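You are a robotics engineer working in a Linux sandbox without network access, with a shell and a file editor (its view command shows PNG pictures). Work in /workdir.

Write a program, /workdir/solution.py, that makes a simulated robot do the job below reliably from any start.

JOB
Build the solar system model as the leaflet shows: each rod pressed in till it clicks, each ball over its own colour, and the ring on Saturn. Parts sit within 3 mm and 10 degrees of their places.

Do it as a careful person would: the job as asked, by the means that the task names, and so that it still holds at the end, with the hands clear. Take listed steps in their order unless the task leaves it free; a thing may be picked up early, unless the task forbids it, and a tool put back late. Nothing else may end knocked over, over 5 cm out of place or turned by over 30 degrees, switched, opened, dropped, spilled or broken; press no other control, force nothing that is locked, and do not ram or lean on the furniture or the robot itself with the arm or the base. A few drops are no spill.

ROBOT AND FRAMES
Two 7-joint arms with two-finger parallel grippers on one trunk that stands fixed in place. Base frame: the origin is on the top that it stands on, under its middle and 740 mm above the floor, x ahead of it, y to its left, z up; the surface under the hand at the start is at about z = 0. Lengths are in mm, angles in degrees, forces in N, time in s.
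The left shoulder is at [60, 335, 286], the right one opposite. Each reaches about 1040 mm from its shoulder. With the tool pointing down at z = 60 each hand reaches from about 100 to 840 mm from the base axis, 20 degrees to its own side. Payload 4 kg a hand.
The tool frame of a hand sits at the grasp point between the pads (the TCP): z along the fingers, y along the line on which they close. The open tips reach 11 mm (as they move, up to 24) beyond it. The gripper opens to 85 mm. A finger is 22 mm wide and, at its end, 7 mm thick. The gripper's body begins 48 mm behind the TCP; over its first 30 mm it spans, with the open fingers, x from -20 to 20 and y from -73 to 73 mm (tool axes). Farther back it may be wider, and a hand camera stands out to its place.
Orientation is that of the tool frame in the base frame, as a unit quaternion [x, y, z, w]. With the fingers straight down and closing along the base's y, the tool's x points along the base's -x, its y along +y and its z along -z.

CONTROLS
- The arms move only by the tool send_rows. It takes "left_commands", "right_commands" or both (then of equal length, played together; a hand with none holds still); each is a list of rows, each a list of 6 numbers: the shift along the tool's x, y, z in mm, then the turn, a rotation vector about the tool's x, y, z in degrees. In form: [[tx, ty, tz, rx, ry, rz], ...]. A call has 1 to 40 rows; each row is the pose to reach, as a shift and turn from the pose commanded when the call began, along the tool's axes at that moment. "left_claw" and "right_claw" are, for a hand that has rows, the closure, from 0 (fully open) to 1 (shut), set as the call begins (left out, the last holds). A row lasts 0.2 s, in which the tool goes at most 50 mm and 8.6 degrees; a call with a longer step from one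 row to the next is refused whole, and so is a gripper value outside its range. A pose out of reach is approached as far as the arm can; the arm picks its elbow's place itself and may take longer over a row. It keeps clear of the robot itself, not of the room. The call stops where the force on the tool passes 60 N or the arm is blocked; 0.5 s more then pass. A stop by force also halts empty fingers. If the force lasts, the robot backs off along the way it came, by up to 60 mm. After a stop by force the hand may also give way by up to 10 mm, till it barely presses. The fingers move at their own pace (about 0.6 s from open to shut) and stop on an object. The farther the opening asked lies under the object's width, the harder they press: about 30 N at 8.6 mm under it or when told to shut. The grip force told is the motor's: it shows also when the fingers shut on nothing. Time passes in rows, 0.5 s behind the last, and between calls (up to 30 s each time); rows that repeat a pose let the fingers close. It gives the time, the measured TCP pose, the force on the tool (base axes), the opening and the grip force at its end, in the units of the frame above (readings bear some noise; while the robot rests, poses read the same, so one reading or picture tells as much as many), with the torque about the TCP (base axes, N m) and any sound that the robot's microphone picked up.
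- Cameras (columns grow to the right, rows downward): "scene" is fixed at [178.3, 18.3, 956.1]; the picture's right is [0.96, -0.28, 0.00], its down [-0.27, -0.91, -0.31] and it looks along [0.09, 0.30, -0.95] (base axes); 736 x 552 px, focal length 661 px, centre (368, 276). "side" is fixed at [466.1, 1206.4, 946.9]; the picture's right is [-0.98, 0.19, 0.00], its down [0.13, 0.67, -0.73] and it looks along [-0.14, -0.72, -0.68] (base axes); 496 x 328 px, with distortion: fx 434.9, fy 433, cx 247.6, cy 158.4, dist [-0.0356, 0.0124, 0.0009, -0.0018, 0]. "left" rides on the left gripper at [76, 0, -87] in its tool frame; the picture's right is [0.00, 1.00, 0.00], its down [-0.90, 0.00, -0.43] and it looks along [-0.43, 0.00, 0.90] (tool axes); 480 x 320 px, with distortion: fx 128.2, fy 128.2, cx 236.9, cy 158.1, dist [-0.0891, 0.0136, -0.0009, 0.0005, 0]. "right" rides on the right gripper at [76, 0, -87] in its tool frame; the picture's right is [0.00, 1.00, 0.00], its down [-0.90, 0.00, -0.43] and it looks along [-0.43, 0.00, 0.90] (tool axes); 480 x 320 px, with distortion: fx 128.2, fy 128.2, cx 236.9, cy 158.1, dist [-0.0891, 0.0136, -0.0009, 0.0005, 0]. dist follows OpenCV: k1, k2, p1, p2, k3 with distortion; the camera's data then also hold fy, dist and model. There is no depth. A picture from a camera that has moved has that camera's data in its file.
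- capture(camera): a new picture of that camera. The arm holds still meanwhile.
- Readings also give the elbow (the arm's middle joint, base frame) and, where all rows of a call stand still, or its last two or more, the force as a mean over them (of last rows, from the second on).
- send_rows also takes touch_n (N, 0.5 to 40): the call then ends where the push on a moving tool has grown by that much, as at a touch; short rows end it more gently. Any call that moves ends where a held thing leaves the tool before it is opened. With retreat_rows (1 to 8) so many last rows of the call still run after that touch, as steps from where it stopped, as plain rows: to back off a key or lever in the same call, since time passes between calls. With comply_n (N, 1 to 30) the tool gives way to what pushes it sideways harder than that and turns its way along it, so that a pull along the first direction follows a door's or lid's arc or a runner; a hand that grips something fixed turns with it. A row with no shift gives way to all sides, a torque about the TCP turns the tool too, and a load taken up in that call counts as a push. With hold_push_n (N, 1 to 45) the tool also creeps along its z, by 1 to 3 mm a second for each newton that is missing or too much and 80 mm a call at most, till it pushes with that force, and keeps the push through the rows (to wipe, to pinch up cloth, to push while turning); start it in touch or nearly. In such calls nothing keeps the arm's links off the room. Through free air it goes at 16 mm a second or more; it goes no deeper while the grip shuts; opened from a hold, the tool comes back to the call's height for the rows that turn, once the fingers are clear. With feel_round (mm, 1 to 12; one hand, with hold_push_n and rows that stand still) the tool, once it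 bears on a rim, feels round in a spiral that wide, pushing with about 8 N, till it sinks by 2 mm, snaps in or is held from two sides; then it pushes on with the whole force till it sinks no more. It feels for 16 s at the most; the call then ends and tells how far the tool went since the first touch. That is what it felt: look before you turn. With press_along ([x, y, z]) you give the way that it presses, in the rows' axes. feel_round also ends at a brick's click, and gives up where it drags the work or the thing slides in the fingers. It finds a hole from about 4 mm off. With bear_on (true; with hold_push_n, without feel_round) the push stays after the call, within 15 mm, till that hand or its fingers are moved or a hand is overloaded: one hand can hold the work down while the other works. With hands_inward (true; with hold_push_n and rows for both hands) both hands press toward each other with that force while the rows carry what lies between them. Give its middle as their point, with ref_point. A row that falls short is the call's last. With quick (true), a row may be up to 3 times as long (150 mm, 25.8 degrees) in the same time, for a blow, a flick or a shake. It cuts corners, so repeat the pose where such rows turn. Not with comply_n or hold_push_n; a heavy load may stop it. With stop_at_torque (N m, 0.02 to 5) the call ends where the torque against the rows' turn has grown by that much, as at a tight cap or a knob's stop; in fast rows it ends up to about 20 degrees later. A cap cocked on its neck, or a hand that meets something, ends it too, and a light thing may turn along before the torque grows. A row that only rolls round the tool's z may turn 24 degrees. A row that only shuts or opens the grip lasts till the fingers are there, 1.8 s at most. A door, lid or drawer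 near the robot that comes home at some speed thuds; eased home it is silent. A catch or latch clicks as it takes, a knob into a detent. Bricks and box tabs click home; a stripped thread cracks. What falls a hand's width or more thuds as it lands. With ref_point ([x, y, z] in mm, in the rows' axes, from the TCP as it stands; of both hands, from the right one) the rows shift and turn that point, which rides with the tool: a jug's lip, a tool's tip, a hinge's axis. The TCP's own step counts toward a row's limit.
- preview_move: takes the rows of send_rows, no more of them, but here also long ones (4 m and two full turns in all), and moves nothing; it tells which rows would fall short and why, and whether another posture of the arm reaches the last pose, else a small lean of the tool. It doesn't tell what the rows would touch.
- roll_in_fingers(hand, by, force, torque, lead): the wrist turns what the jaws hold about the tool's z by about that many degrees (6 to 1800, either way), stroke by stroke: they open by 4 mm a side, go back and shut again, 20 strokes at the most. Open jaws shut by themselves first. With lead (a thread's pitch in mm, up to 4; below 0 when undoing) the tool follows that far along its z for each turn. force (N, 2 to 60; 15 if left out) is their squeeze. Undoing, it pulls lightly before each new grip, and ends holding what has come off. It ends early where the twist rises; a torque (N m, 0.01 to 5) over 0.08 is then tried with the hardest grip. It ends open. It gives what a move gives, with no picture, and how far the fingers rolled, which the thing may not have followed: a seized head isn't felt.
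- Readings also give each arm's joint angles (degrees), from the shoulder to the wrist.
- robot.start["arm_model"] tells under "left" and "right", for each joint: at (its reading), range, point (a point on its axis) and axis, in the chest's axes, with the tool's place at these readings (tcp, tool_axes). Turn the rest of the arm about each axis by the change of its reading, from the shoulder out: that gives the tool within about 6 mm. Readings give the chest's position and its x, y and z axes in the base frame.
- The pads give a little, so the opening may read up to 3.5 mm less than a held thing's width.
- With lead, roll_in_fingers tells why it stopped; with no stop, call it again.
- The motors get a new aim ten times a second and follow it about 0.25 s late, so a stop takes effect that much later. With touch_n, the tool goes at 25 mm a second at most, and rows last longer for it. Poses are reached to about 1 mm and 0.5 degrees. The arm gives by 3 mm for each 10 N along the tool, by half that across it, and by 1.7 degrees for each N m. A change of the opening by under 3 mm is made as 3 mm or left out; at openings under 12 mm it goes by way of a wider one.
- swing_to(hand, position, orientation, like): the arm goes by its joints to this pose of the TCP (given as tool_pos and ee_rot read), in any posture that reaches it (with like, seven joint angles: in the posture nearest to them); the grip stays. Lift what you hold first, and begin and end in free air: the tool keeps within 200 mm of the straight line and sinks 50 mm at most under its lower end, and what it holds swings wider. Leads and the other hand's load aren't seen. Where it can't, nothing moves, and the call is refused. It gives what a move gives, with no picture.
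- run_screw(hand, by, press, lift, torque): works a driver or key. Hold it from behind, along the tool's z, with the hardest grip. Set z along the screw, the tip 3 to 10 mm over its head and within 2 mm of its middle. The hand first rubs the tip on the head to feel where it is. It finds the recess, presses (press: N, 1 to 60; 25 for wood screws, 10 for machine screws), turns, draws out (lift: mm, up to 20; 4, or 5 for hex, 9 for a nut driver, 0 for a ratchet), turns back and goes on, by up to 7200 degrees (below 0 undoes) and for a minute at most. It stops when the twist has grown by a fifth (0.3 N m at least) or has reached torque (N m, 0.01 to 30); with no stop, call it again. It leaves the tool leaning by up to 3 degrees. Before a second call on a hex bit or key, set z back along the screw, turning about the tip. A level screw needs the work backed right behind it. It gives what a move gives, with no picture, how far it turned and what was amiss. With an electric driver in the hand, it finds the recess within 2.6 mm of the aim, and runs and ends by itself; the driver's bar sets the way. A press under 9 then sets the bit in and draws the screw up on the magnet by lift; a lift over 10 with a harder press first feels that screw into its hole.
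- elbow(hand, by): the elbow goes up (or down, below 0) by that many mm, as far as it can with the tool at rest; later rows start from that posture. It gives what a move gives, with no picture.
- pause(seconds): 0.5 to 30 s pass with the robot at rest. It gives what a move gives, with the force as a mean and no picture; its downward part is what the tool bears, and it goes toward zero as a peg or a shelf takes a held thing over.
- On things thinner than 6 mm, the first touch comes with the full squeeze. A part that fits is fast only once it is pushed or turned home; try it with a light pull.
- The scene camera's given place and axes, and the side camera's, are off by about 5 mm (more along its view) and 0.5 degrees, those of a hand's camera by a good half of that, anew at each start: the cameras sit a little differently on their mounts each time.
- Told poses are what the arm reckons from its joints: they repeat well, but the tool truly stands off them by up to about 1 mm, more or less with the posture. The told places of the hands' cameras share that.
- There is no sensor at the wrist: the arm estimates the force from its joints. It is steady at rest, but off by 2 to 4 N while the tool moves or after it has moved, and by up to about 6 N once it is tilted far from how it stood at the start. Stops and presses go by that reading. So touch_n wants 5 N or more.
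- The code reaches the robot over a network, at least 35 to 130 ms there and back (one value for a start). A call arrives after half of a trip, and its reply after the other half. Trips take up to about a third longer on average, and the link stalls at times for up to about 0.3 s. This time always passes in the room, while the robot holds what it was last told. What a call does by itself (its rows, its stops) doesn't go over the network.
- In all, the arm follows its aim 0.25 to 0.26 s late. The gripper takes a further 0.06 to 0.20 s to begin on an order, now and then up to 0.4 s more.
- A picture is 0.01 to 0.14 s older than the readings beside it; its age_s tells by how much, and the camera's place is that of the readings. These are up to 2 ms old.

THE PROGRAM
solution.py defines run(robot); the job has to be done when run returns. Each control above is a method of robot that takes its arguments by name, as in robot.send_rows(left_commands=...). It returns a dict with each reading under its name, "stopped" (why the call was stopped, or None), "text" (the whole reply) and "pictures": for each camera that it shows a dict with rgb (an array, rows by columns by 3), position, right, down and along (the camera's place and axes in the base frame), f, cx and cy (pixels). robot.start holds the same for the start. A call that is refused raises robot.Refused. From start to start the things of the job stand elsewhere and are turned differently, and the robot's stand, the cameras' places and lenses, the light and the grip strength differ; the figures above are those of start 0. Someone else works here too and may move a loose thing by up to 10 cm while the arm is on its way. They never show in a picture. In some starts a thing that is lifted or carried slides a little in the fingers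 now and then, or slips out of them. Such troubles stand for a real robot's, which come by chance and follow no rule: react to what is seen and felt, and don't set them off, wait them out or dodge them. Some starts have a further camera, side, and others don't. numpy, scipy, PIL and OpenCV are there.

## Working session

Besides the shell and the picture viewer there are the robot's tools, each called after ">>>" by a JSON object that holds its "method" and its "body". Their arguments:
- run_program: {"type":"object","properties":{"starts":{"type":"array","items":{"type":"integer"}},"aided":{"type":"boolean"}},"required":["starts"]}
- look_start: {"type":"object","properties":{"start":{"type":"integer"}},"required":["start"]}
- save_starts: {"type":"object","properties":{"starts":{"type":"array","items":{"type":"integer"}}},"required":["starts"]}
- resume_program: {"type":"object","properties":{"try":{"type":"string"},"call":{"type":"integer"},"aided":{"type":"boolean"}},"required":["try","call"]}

Start 0 reads:
t: 0.0
left_tool_pos: [398.9, 507.2, 289.1]
left_ee_rot: [0.0, 1.0, 0.0, 0.0]
left_ft_force: [0.0, 0.0, 0.0]
left_ft_torque: [0.0, 0.0, 0.0]
left_opening: 85.3
left_grip_force: 0.0
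left_joint angles: [-3.0, 12.1, 30.6, 97.7, -6.4, 72.0, -144.9]
left_elbow: [151.2, 341.0, 696.9]
right_tool_pos: [375.5, 21.0, 346.1]
right_ee_rot: [0.0, 1.0, 0.001, 0.0]
right_ft_force: [0.0, 0.0, 0.0]
right_ft_torque: [0.0, 0.0, 0.0]
right_opening: 85.3
right_grip_force: 0.1
right_joint angles: [47.9, 22.0, 0.1, 71.7, -0.1, 86.2, 132.2]
right_elbow: [169.9, -217.0, 676.0]
chest position: [-0.0, 0.1, 285.9]
chest axes: [[1.0, 0.0, 0.0], [0.0, 1.0, 0.0], [0.0, 0.0, 1.0]]
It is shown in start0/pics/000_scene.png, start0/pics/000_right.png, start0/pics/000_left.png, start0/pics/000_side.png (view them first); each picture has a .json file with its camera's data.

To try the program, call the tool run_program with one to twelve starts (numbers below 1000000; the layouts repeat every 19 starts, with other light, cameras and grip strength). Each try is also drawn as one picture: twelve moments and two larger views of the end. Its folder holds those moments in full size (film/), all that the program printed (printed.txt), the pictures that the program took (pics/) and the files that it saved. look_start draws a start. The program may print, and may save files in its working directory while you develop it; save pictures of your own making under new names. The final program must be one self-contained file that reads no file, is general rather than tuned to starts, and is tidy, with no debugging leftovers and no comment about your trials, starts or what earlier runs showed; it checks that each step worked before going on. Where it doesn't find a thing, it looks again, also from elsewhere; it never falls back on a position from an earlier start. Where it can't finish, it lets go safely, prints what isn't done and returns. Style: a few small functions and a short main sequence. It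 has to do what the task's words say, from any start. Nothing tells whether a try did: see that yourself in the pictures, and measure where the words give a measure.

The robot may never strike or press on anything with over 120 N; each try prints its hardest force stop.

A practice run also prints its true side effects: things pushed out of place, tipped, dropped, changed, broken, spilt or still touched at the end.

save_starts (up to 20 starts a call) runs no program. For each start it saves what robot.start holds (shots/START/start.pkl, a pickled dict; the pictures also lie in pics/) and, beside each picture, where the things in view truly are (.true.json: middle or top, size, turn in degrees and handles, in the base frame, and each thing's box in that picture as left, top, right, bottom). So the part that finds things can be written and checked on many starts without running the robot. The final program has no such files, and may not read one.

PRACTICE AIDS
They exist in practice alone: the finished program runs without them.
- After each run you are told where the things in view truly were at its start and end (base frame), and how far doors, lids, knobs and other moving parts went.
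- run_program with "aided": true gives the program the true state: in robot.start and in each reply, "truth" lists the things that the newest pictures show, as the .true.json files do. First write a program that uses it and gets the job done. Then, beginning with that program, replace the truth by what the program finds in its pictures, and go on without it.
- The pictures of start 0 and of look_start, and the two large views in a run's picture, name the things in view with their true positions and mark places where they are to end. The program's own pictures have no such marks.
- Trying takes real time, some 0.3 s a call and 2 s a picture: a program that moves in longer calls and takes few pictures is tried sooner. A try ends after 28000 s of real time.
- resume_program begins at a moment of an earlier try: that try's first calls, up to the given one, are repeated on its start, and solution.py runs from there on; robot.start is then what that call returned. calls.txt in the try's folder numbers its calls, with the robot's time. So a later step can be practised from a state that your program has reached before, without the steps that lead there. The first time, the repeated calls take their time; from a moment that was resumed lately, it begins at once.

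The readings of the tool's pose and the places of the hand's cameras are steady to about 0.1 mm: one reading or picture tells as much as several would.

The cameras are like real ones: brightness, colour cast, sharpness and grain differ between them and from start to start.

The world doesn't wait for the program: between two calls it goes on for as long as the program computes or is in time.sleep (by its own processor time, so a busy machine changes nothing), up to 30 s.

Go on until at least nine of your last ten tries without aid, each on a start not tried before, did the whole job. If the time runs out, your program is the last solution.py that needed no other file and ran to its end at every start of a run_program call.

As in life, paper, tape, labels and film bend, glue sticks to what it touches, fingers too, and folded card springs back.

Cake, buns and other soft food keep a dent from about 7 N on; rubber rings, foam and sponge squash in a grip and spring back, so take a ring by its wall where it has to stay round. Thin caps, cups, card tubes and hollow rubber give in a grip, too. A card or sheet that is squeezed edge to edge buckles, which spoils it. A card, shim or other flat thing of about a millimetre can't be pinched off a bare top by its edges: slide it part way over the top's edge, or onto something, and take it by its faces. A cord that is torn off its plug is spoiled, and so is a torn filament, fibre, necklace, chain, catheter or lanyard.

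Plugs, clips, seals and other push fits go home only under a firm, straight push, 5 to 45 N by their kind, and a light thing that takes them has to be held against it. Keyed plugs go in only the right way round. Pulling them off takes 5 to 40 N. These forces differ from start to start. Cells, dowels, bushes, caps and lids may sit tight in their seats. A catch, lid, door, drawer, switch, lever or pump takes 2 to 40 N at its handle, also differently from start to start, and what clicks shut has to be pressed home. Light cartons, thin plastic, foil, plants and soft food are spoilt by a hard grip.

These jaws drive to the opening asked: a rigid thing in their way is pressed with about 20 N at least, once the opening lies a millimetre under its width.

```bash
cd /workdir; ls -laR . | head -60; nproc; free -g; python3 -V; python3 -c "import cv2, scipy, numpy; print(cv2.__version__, scipy.__version__, numpy.__version__)"
```

```text
.:
total 16
drwxr-xr-x  4 agent agent 4096 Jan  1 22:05 .
drwxr-xr-x 22 root  root  4096 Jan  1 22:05 ..
drwxr-xr-x  2 agent agent 4096 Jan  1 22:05 pics
drwxr-xr-x  3 agent agent 4096 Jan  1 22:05 start0

./pics:
total 8
drwxr-xr-x 2 agent agent 4096 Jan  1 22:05 .
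drwxr-xr-x 4 agent agent 4096 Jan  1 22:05 ..

./start0:
total 12
drwxr-xr-x 3 agent agent 4096 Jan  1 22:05 .
drwxr-xr-x 4 agent agent 4096 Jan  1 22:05 ..
drwxr-xr-x 2 agent agent 4096 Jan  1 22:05 pics

./start0/pics:
total 1408
drwxr-xr-x 2 agent agent   4096 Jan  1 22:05 .
drwxr-xr-x 3 agent agent   4096 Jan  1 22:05 ..
-rw-r--r-- 1 agent agent    272 Jan  1  1970 000_left.json
-rw-r--r-- 1 agent agent 246204 Jan  1  1970 000_left.png
-rw-r--r-- 1 agent agent    269 Jan  1  1970 000_right.json
-rw-r--r-- 1 agent agent 256712 Jan  1  1970 000_right.png
-rw-r--r-- 1 agent agent    193 Jan  1  1970 000_scene.json
-rw-r--r-- 1 agent agent 620591 Jan  1  1970 000_scene.png
-rw-r--r-- 1 agent agent    274 Jan  1  1970 000_side.json
-rw-r--r-- 1 agent agent 283505 Jan  1  1970 000_side.png
2
               total        used        free      shared  buff/cache   available
Mem:               3           0           3           0           0           3
Swap:              0           0           0
Python 3.13.15
4.12.0 1.16.1 2.3.5
```

View /workdir/start0/pics/000_scene.png

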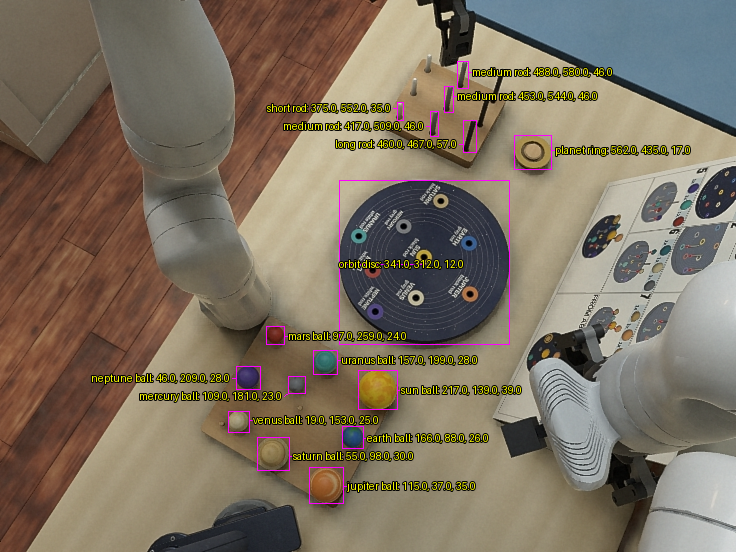

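View /workdir/start0/pics/000_right.png

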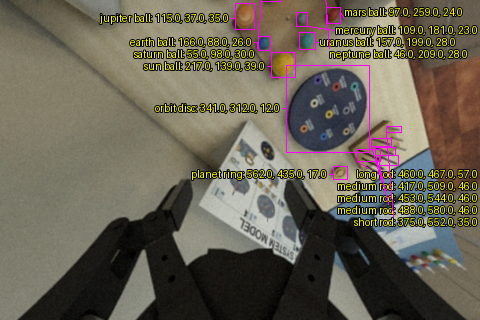

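View /workdir/start0/pics/000_left.png

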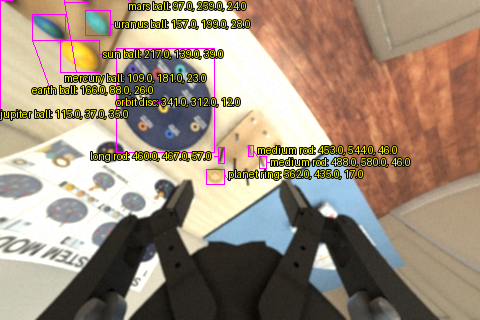

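View /workdir/start0/pics/000_side.png

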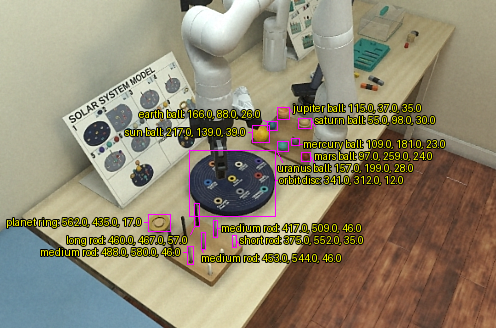

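>>> {"method": "save_starts", "body": {"starts": [0,1,2,3,4,5,6,7,8,9,10,11,12,13,14,15,16,17,18]}}

```text
shots/0: start.pkl, pics/000_scene.true.json, pics/000_right.true.json, pics/000_left.true.json, pics/000_side.true.json
shots/1: start.pkl, pics/000_scene.true.json, pics/000_right.true.json, pics/000_left.true.json, pics/000_side.true.json
shots/2: start.pkl, pics/000_scene.true.json, pics/000_right.true.json, pics/000_left.true.json, pics/000_side.true.json
shots/3: start.pkl, pics/000_scene.true.json, pics/000_right.true.json, pics/000_left.true.json, pics/000_side.true.json
shots/4: start.pkl, pics/000_scene.true.json, pics/000_right.true.json, pics/000_left.true.json, pics/000_side.true.json
shots/5: start.pkl, pics/000_scene.true.json, pics/000_right.true.json, pics/000_left.true.json, pics/000_side.true.json
shots/6: start.pkl, pics/000_scene.true.json, pics/000_right.true.json, pics/000_left.true.json, pics/000_side.true.json
shots/7: start.pkl, pics/000_scene.true.json, pics/000_right.true.json, pics/000_left.true.json, pics/000_side.true.json
shots/8: start.pkl, pics/000_scene.true.json, pics/000_right.true.json, pics/000_left.true.json, pics/000_side.true.json
shots/9: start.pkl, pics/000_scene.true.json, pics/000_right.true.json, pics/000_left.true.json, pics/000_side.true.json
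shots/10: start.pkl, pics/000_scene.true.json, pics/000_right.true.json, pics/000_left.true.json, pics/000_side.true.json
shots/11: start.pkl, pics/000_scene.true.json, pics/000_right.true.json, pics/000_left.true.json, pics/000_side.true.json
shots/12: start.pkl, pics/000_scene.true.json, pics/000_right.true.json, pics/000_left.true.json, pics/000_side.true.json
shots/13: start.pkl, pics/000_scene.true.json, pics/000_right.true.json, pics/000_left.true.json, pics/000_side.true.json
shots/14: start.pkl, pics/000_scene.true.json, pics/000_right.true.json, pics/000_left.true.json, pics/000_side.true.json
shots/15: start.pkl, pics/000_scene.true.json, pics/000_right.true.json, pics/000_left.true.json, pics/000_side.true.json
shots/16: start.pkl, pics/000_scene.true.json, pics/000_right.true.json, pics/000_left.true.json, pics/000_side.true.json
shots/17: start.pkl, pics/000_scene.true.json, pics/000_right.true.json, pics/000_left.true.json, pics/000_side.true.json
shots/18: start.pkl, pics/000_scene.true.json, pics/000_right.true.json, pics/000_left.true.json, pics/000_side.true.json
```

```bash
cd /workdir; cat start0/pics/*.json; ls -R shots | head -40
```

```text
{"position": [322.6, 506.6, 374.7], "right": [-0.0007, 1.0, -0.0003], "down": [0.9027, 0.0008, 0.4303], "along": [0.4303, 0.0001, -0.9027], "f": 128.2, "cx": 236.9, "cy": 158.1, "fy": 128.2, "dist": [-0.0891, 0.0136, -0.0009, 0.0005, 0], "model": "radial", "age_s": 0.015}{"position": [298.3, 20.5, 433.8], "right": [-0.001, 1.0, 0.0011], "down": [0.9026, 0.0004, 0.4305], "along": [0.4305, 0.0013, -0.9026], "f": 128.2, "cx": 236.9, "cy": 158.1, "fy": 128.2, "dist": [-0.0891, 0.0136, -0.0009, 0.0005, 0], "model": "radial", "age_s": 0.027}{"position": [178.3, 18.3, 956.1], "right": [0.9591, -0.283, 0.0], "down": [-0.2692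, -0.9126, -0.3076], "along": [0.0871, 0.2951, -0.9515], "f": 661.4, "cx": 368.0, "cy": 276.0, "age_s": 0.013}{"position": [466.1, 1206.4, 946.9], "right": [-0.9815, 0.1913, 0.0], "down": [0.1302, 0.668, -0.7327], "along": [-0.1401, -0.7191, -0.6806], "f": 434.9, "cx": 247.6, "cy": 158.4, "fy": 433.0, "dist": [-0.0356, 0.0124, 0.0009, -0.0018, 0], "model": "radial", "age_s": 0.022}shots:
0
1
10
11
12
13
14
15
16
17
18
2
3
4
5
6
7
8
9

shots/0:
pics
start.pkl

shots/0/pics:
000_left.json
000_left.png
000_left.true.json
000_right.json
000_right.png
000_right.true.json
000_scene.json
000_scene.png
000_scene.true.json
000_side.json
000_side.png
000_side.true.json

shots/1:
```

```bash
cd /workdir; cat shots/0/pics/000_scene.true.json; echo; python3 -c "
import pickle
s=pickle.load(open('shots/0/start.pkl','rb'))
for k,v in s.items():
    if k=='pictures':
        for c,p in v.items(): print(c,{a:(b.shape if a=='rgb' else b) for a,b in p.items()})
    else: print(k,':',v)
"
```

```text
{"time_s": 0.0, "things": [{"name": "orbit disc", "centre": [341.0, 312.0, 12.0], "size": [256.0, 256.0, 24.0], "yaw": -143.0, "tilt": 0, "foot_top_z": [0.0, 24.0], "box": [339, 180, 509, 344]}, {"name": "sun ball", "centre": [217.0, 139.0, 39.0], "size": [54.0, 54.0, 53.0], "yaw": -135.0, "tilt": 0, "foot_top_z": [12.0, 65.0], "box": [358, 370, 397, 409]}, {"name": "mercury ball", "centre": [109.0, 181.0, 23.0], "size": [24.0, 24.0, 22.0], "yaw": -119.0, "tilt": 0, "foot_top_z": [12.0, 34.0], "box": [288, 376, 305, 393]}, {"name": "venus ball", "centre": [19.0, 153.0, 25.0], "size": [28.0, 28.0, 27.0], "yaw": -133.0, "tilt": 0, "foot_top_z": [12.0, 39.0], "box": [228, 411, 249, 432]}, {"name": "earth ball", "centre": [166.0, 88.0, 26.0], "size": [30.0, 30.0, 29.0], "yaw": -135.0, "tilt": 0,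 "foot_top_z": [12.0, 41.0], "box": [342, 426, 363, 448]}, {"name": "mars ball", "centre": [97.0, 259.0, 24.0], "size": [26.0, 26.0, 24.0], "yaw": -144.0, "tilt": 0, "foot_top_z": [12.0, 37.0], "box": [266, 326, 284, 344]}, {"name": "jupiter ball", "centre": [115.0, 37.0, 35.0], "size": [46.0, 46.0, 45.0], "yaw": -135.0, "tilt": 0, "foot_top_z": [12.0, 57.0], "box": [309, 467, 343, 503]}, {"name": "saturn ball", "centre": [55.0, 98.0, 30.0], "size": [44.0, 44.0, 35.0], "yaw": -135.0, "tilt": 0, "foot_top_z": [12.0, 47.0], "box": [257, 437, 289, 470]}, {"name": "uranus ball", "centre": [157.0, 199.0, 28.0], "size": [34.0, 34.0, 33.0], "yaw": -135.0, "tilt": 0, "foot_top_z": [12.0, 45.0], "box": [313, 350, 337, 374]}, {"name": "neptune ball", "centre": [46.0, 209.0, 28.0], "size": [33.0, 33.0, 32.0], "yaw": -135.0, "tilt": 0, "foot_top_z": [12.0, 44.0], "box": [236, 366, 260, 389]}, {"name": "planet ring", "centre": [562.0, 435.0, 17.0], "size": [58.0, 58.0, 5.0], "yaw": 135.0, "tilt": 0, "foot_top_z": [14.0, 19.0], "box": [514, 135, 551, 169]}, {"name": "long rod", "centre": [460.0, 467.0, 57.0], "size": [8.0, 8.0, 102.0], "yaw": 135.0, "tilt": 0, "foot_top_z": [6.0, 108.0], "box": [463, 120, 476, 152]}, {"name": "medium rod", "centre": [417.0, 509.0, 46.0], "size": [8.0, 8.0, 80.0], "yaw": 135.0, "tilt": 0, "foot_top_z": [6.0, 86.0], "box": [430, 111, 438, 136]}, {"name": "medium rod", "centre": [453.0, 544.0, 46.0], "size": [8.0, 8.0, 80.0], "yaw": 135.0, "tilt": 0, "foot_top_z": [6.0, 86.0], "box": [444, 86, 453, 112]}, {"name": "medium rod", "centre": [488.0, 580.0, 46.0], "size": [8.0, 8.0, 80.0], "yaw": 135.0, "tilt": 0, "foot_top_z": [6.0, 86.0], "box": [457, 61, 468, 88]}, {"name": "short rod", "centre": [375.0, 552.0, 35.0], "size": [8.0, 8.0, 58.0], "yaw": 135.0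, "tilt": 0, "foot_top_z": [6.0, 64.0], "box": [397, 102, 403, 120]}]}
stopped : None
text : t: 0.0
left_tool_pos: [398.9, 507.2, 289.1]
left_ee_rot: [0.0, 1.0, 0.0, 0.0]
left_ft_force: [0.0, 0.0, 0.0]
left_ft_torque: [0.0, 0.0, 0.0]
left_opening: 85.3
left_grip_force: 0.0
left_joint angles: [-3.0, 12.1, 30.6, 97.7, -6.4, 72.0, -144.9]
left_elbow: [151.2, 341.0, 696.9]
right_tool_pos: [375.5, 21.0, 346.1]
right_ee_rot: [0.0, 1.0, 0.001, 0.0]
right_ft_force: [0.0, 0.0, 0.0]
right_ft_torque: [0.0, 0.0, 0.0]
right_opening: 85.3
right_grip_force: 0.1
right_joint angles: [47.9, 22.0, 0.1, 71.7, -0.1, 86.2, 132.2]
right_elbow: [169.9, -217.0, 676.0]
chest position: [-0.0, 0.1, 285.9]
chest axes: [[1.0, 0.0, 0.0], [0.0, 1.0, 0.0], [0.0, 0.0, 1.0]]
t : 0.0
left_tool_pos : [398.9, 507.2, 289.1]
left_ee_rot : [0.0, 1.0, 0.0, 0.0]
left_ft_force : [0.0, 0.0, 0.0]
left_ft_torque : [0.0, 0.0, 0.0]
left_opening : 85.3
left_grip_force : 0.0
left_joint angles : [-3.0, 12.1, 30.6, 97.7, -6.4, 72.0, -144.9]
left_elbow : [151.2, 341.0, 696.9]
right_tool_pos : [375.5, 21.0, 346.1]
right_ee_rot : [0.0, 1.0, 0.001, 0.0]
right_ft_force : [0.0, 0.0, 0.0]
right_ft_torque : [0.0, 0.0, 0.0]
right_opening : 85.3
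right_grip_force : 0.1
right_joint angles : [47.9, 22.0, 0.1, 71.7, -0.1, 86.2, 132.2]
right_elbow : [169.9, -217.0, 676.0]
chest position : [-0.0, 0.1, 285.9]
chest axes : [[1.0, 0.0, 0.0], [0.0, 1.0, 0.0], [0.0, 0.0, 1.0]]
scene {'position': array([178.3,  18.3, 956.1]), 'right': array([ 0.9591, -0.283 ,  0.    ]), 'down': array([-0.2692, -0.9126, -0.3076]), 'along': array([ 0.0871,  0.2951, -0.9515]), 'f': 661.4, 'cx': 368.0, 'cy': 276.0, 'age_s': 0.013, 'rgb': (552, 736, 3)}
right {'position': array([298.3,  20.5, 433.8]), 'right': array([-0.001 ,  1.    ,  0.0011]), 'down': array([9.026e-01, 4.000e-04, 4.305e-01]), 'along': array([ 0.4305,  0.0013, -0.9026]), 'f': 128.2, 'cx': 236.9, 'cy': 158.1, 'fy': 128.2, 'dist': array([-0.0891,  0.0136, -0.0009,  0.0005,  0.    ]), 'model': 'radial', 'age_s': 0.027, 'rgb': (320, 480, 3)}
left {'position': array([322.6, 506.6, 374.7]), 'right': array([-7.e-04,  1.e+00, -3.e-04]), 'down': array([9.027e-01, 8.000e-04, 4.303e-01]), 'along': array([ 4.303e-01,  1.000e-04, -9.027e-01]), 'f': 128.2, 'cx': 236.9, 'cy': 158.1, 'fy': 128.2, 'dist': array([-0.0891,  0.0136, -0.0009,  0.0005,  0.    ]), 'model': 'radial', 'age_s': 0.015, 'rgb': (320, 480, 3)}
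side {'position': array([ 466.1, 1206.4,  946.9]), 'right': array([-0.9815,  0.1913,  0.    ]), 'down': array([ 0.1302,  0.668 , -0.7327]), 'along': array([-0.1401, -0.7191, -0.6806]), 'f': 434.9, 'cx': 247.6, 'cy': 158.4, 'fy': 433.0, 'dist': array([-0.0356,  0.0124,  0.0009, -0.0018,  0.    ]), 'model': 'radial', 'age_s': 0.022, 'rgb': (328, 496, 3)}
arm_model : {'left': {'at': [-3.02, 12.05, 30.61, 97.72, -6.42, 71.97, -144.93], 'range': [[-175.0, 175.0], [-126.0, 126.0], [-175.0, 175.0], [2.0, 145.0], [-175.0, 175.0], [-117.0, 117.0], [-175.0, 175.0]], 'point': [[60.0, 330.0, -128.3], [59.7, 335.4, 0.0], [103.2, 344.0, 205.8], [150.6, 341.0, 410.8], [316.2, 449.6, 345.7], [398.8, 507.3, 312.9], [398.9, 507.2, 145.4]], 'axis': [[0.0, 0.0, -1.0], [-0.0526, 0.9986, 0.0], [0.2085, 0.011, 0.978], [-0.5426, 0.8332, 0.1063], [0.7783, 0.5463, -0.3095], [-0.5745, 0.8185, 0.0], [0.0, 0.0, -1.0]], 'slides': [False, False, False, False, False, False, False], 'tcp': [398.9, 507.2, 3.4], 'tool_axes': [[-1.0, 0.0, 0.0], [0.0, 1.0, 0.0], [0.0, 0.0, -1.0]]}, 'right': {'at': [47.88, 22.03, 0.05, 71.67, -0.06, 86.25, 132.19], 'range': [[-175.0, 175.0], [-126.0, 126.0], [-175.0, 175.0], [2.0, 145.0], [-175.0, 175.0], [-117.0, 117.0], [-175.0, 175.0]], 'point': [[60.0, -330.0, -128.3], [64.0, -333.6, 0.0], [121.6, -279.3, 195.1], [169.8, -216.5, 390.1], [304.7, -58.1, 376.6], [375.6, 20.4, 369.8], [375.5, 20.7, 202.3]], 'axis': [[0.0, 0.0, 1.0], [-0.7418, 0.6706, 0.0], [-0.2516, -0.2782, -0.927], [-0.7412, 0.6713, -0.0004], [-0.6699, -0.7396, 0.0645], [-0.7412, 0.6713, 0.0006], [-0.0002, -0.0012, 1.0]], 'slides': [False, False, False, False, False, False, False], 'tcp': [375.5, 20.9, 60.3], 'tool_axes': [[-1.0, -0.0004, -0.0002], [-0.0004, 1.0, 0.0012], [0.0002, 0.0012, -1.0]]}}
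```

```bash
cd /workdir; mkdir -p tmp; python3 -c "
from PIL import Image
import numpy as np
for name,idx in (('a',range(0,6)),('b',range(6,12)),('c',range(12,19))):
    ims=[Image.open(f'shots/{i}/pics/000_scene.png') for i in idx]
    print([i.size for i in ims])
    W=Image.new('RGB',(736*3,552*((len(ims)+2)//3)))
    for k,im in enumerate(ims): W.paste(im,(736*(k%3),552*(k//3)))
    W.save(f'tmp/m_{name}.png')
"
```

```text
[(736, 552), (736, 552), (736, 552), (736, 552), (736, 552), (736, 552)]
[(736, 552), (736, 552), (736, 552), (736, 552), (736, 552), (736, 552)]
[(736, 552), (736, 552), (736, 552), (736, 552), (736, 552), (736, 552), (736, 552)]
```

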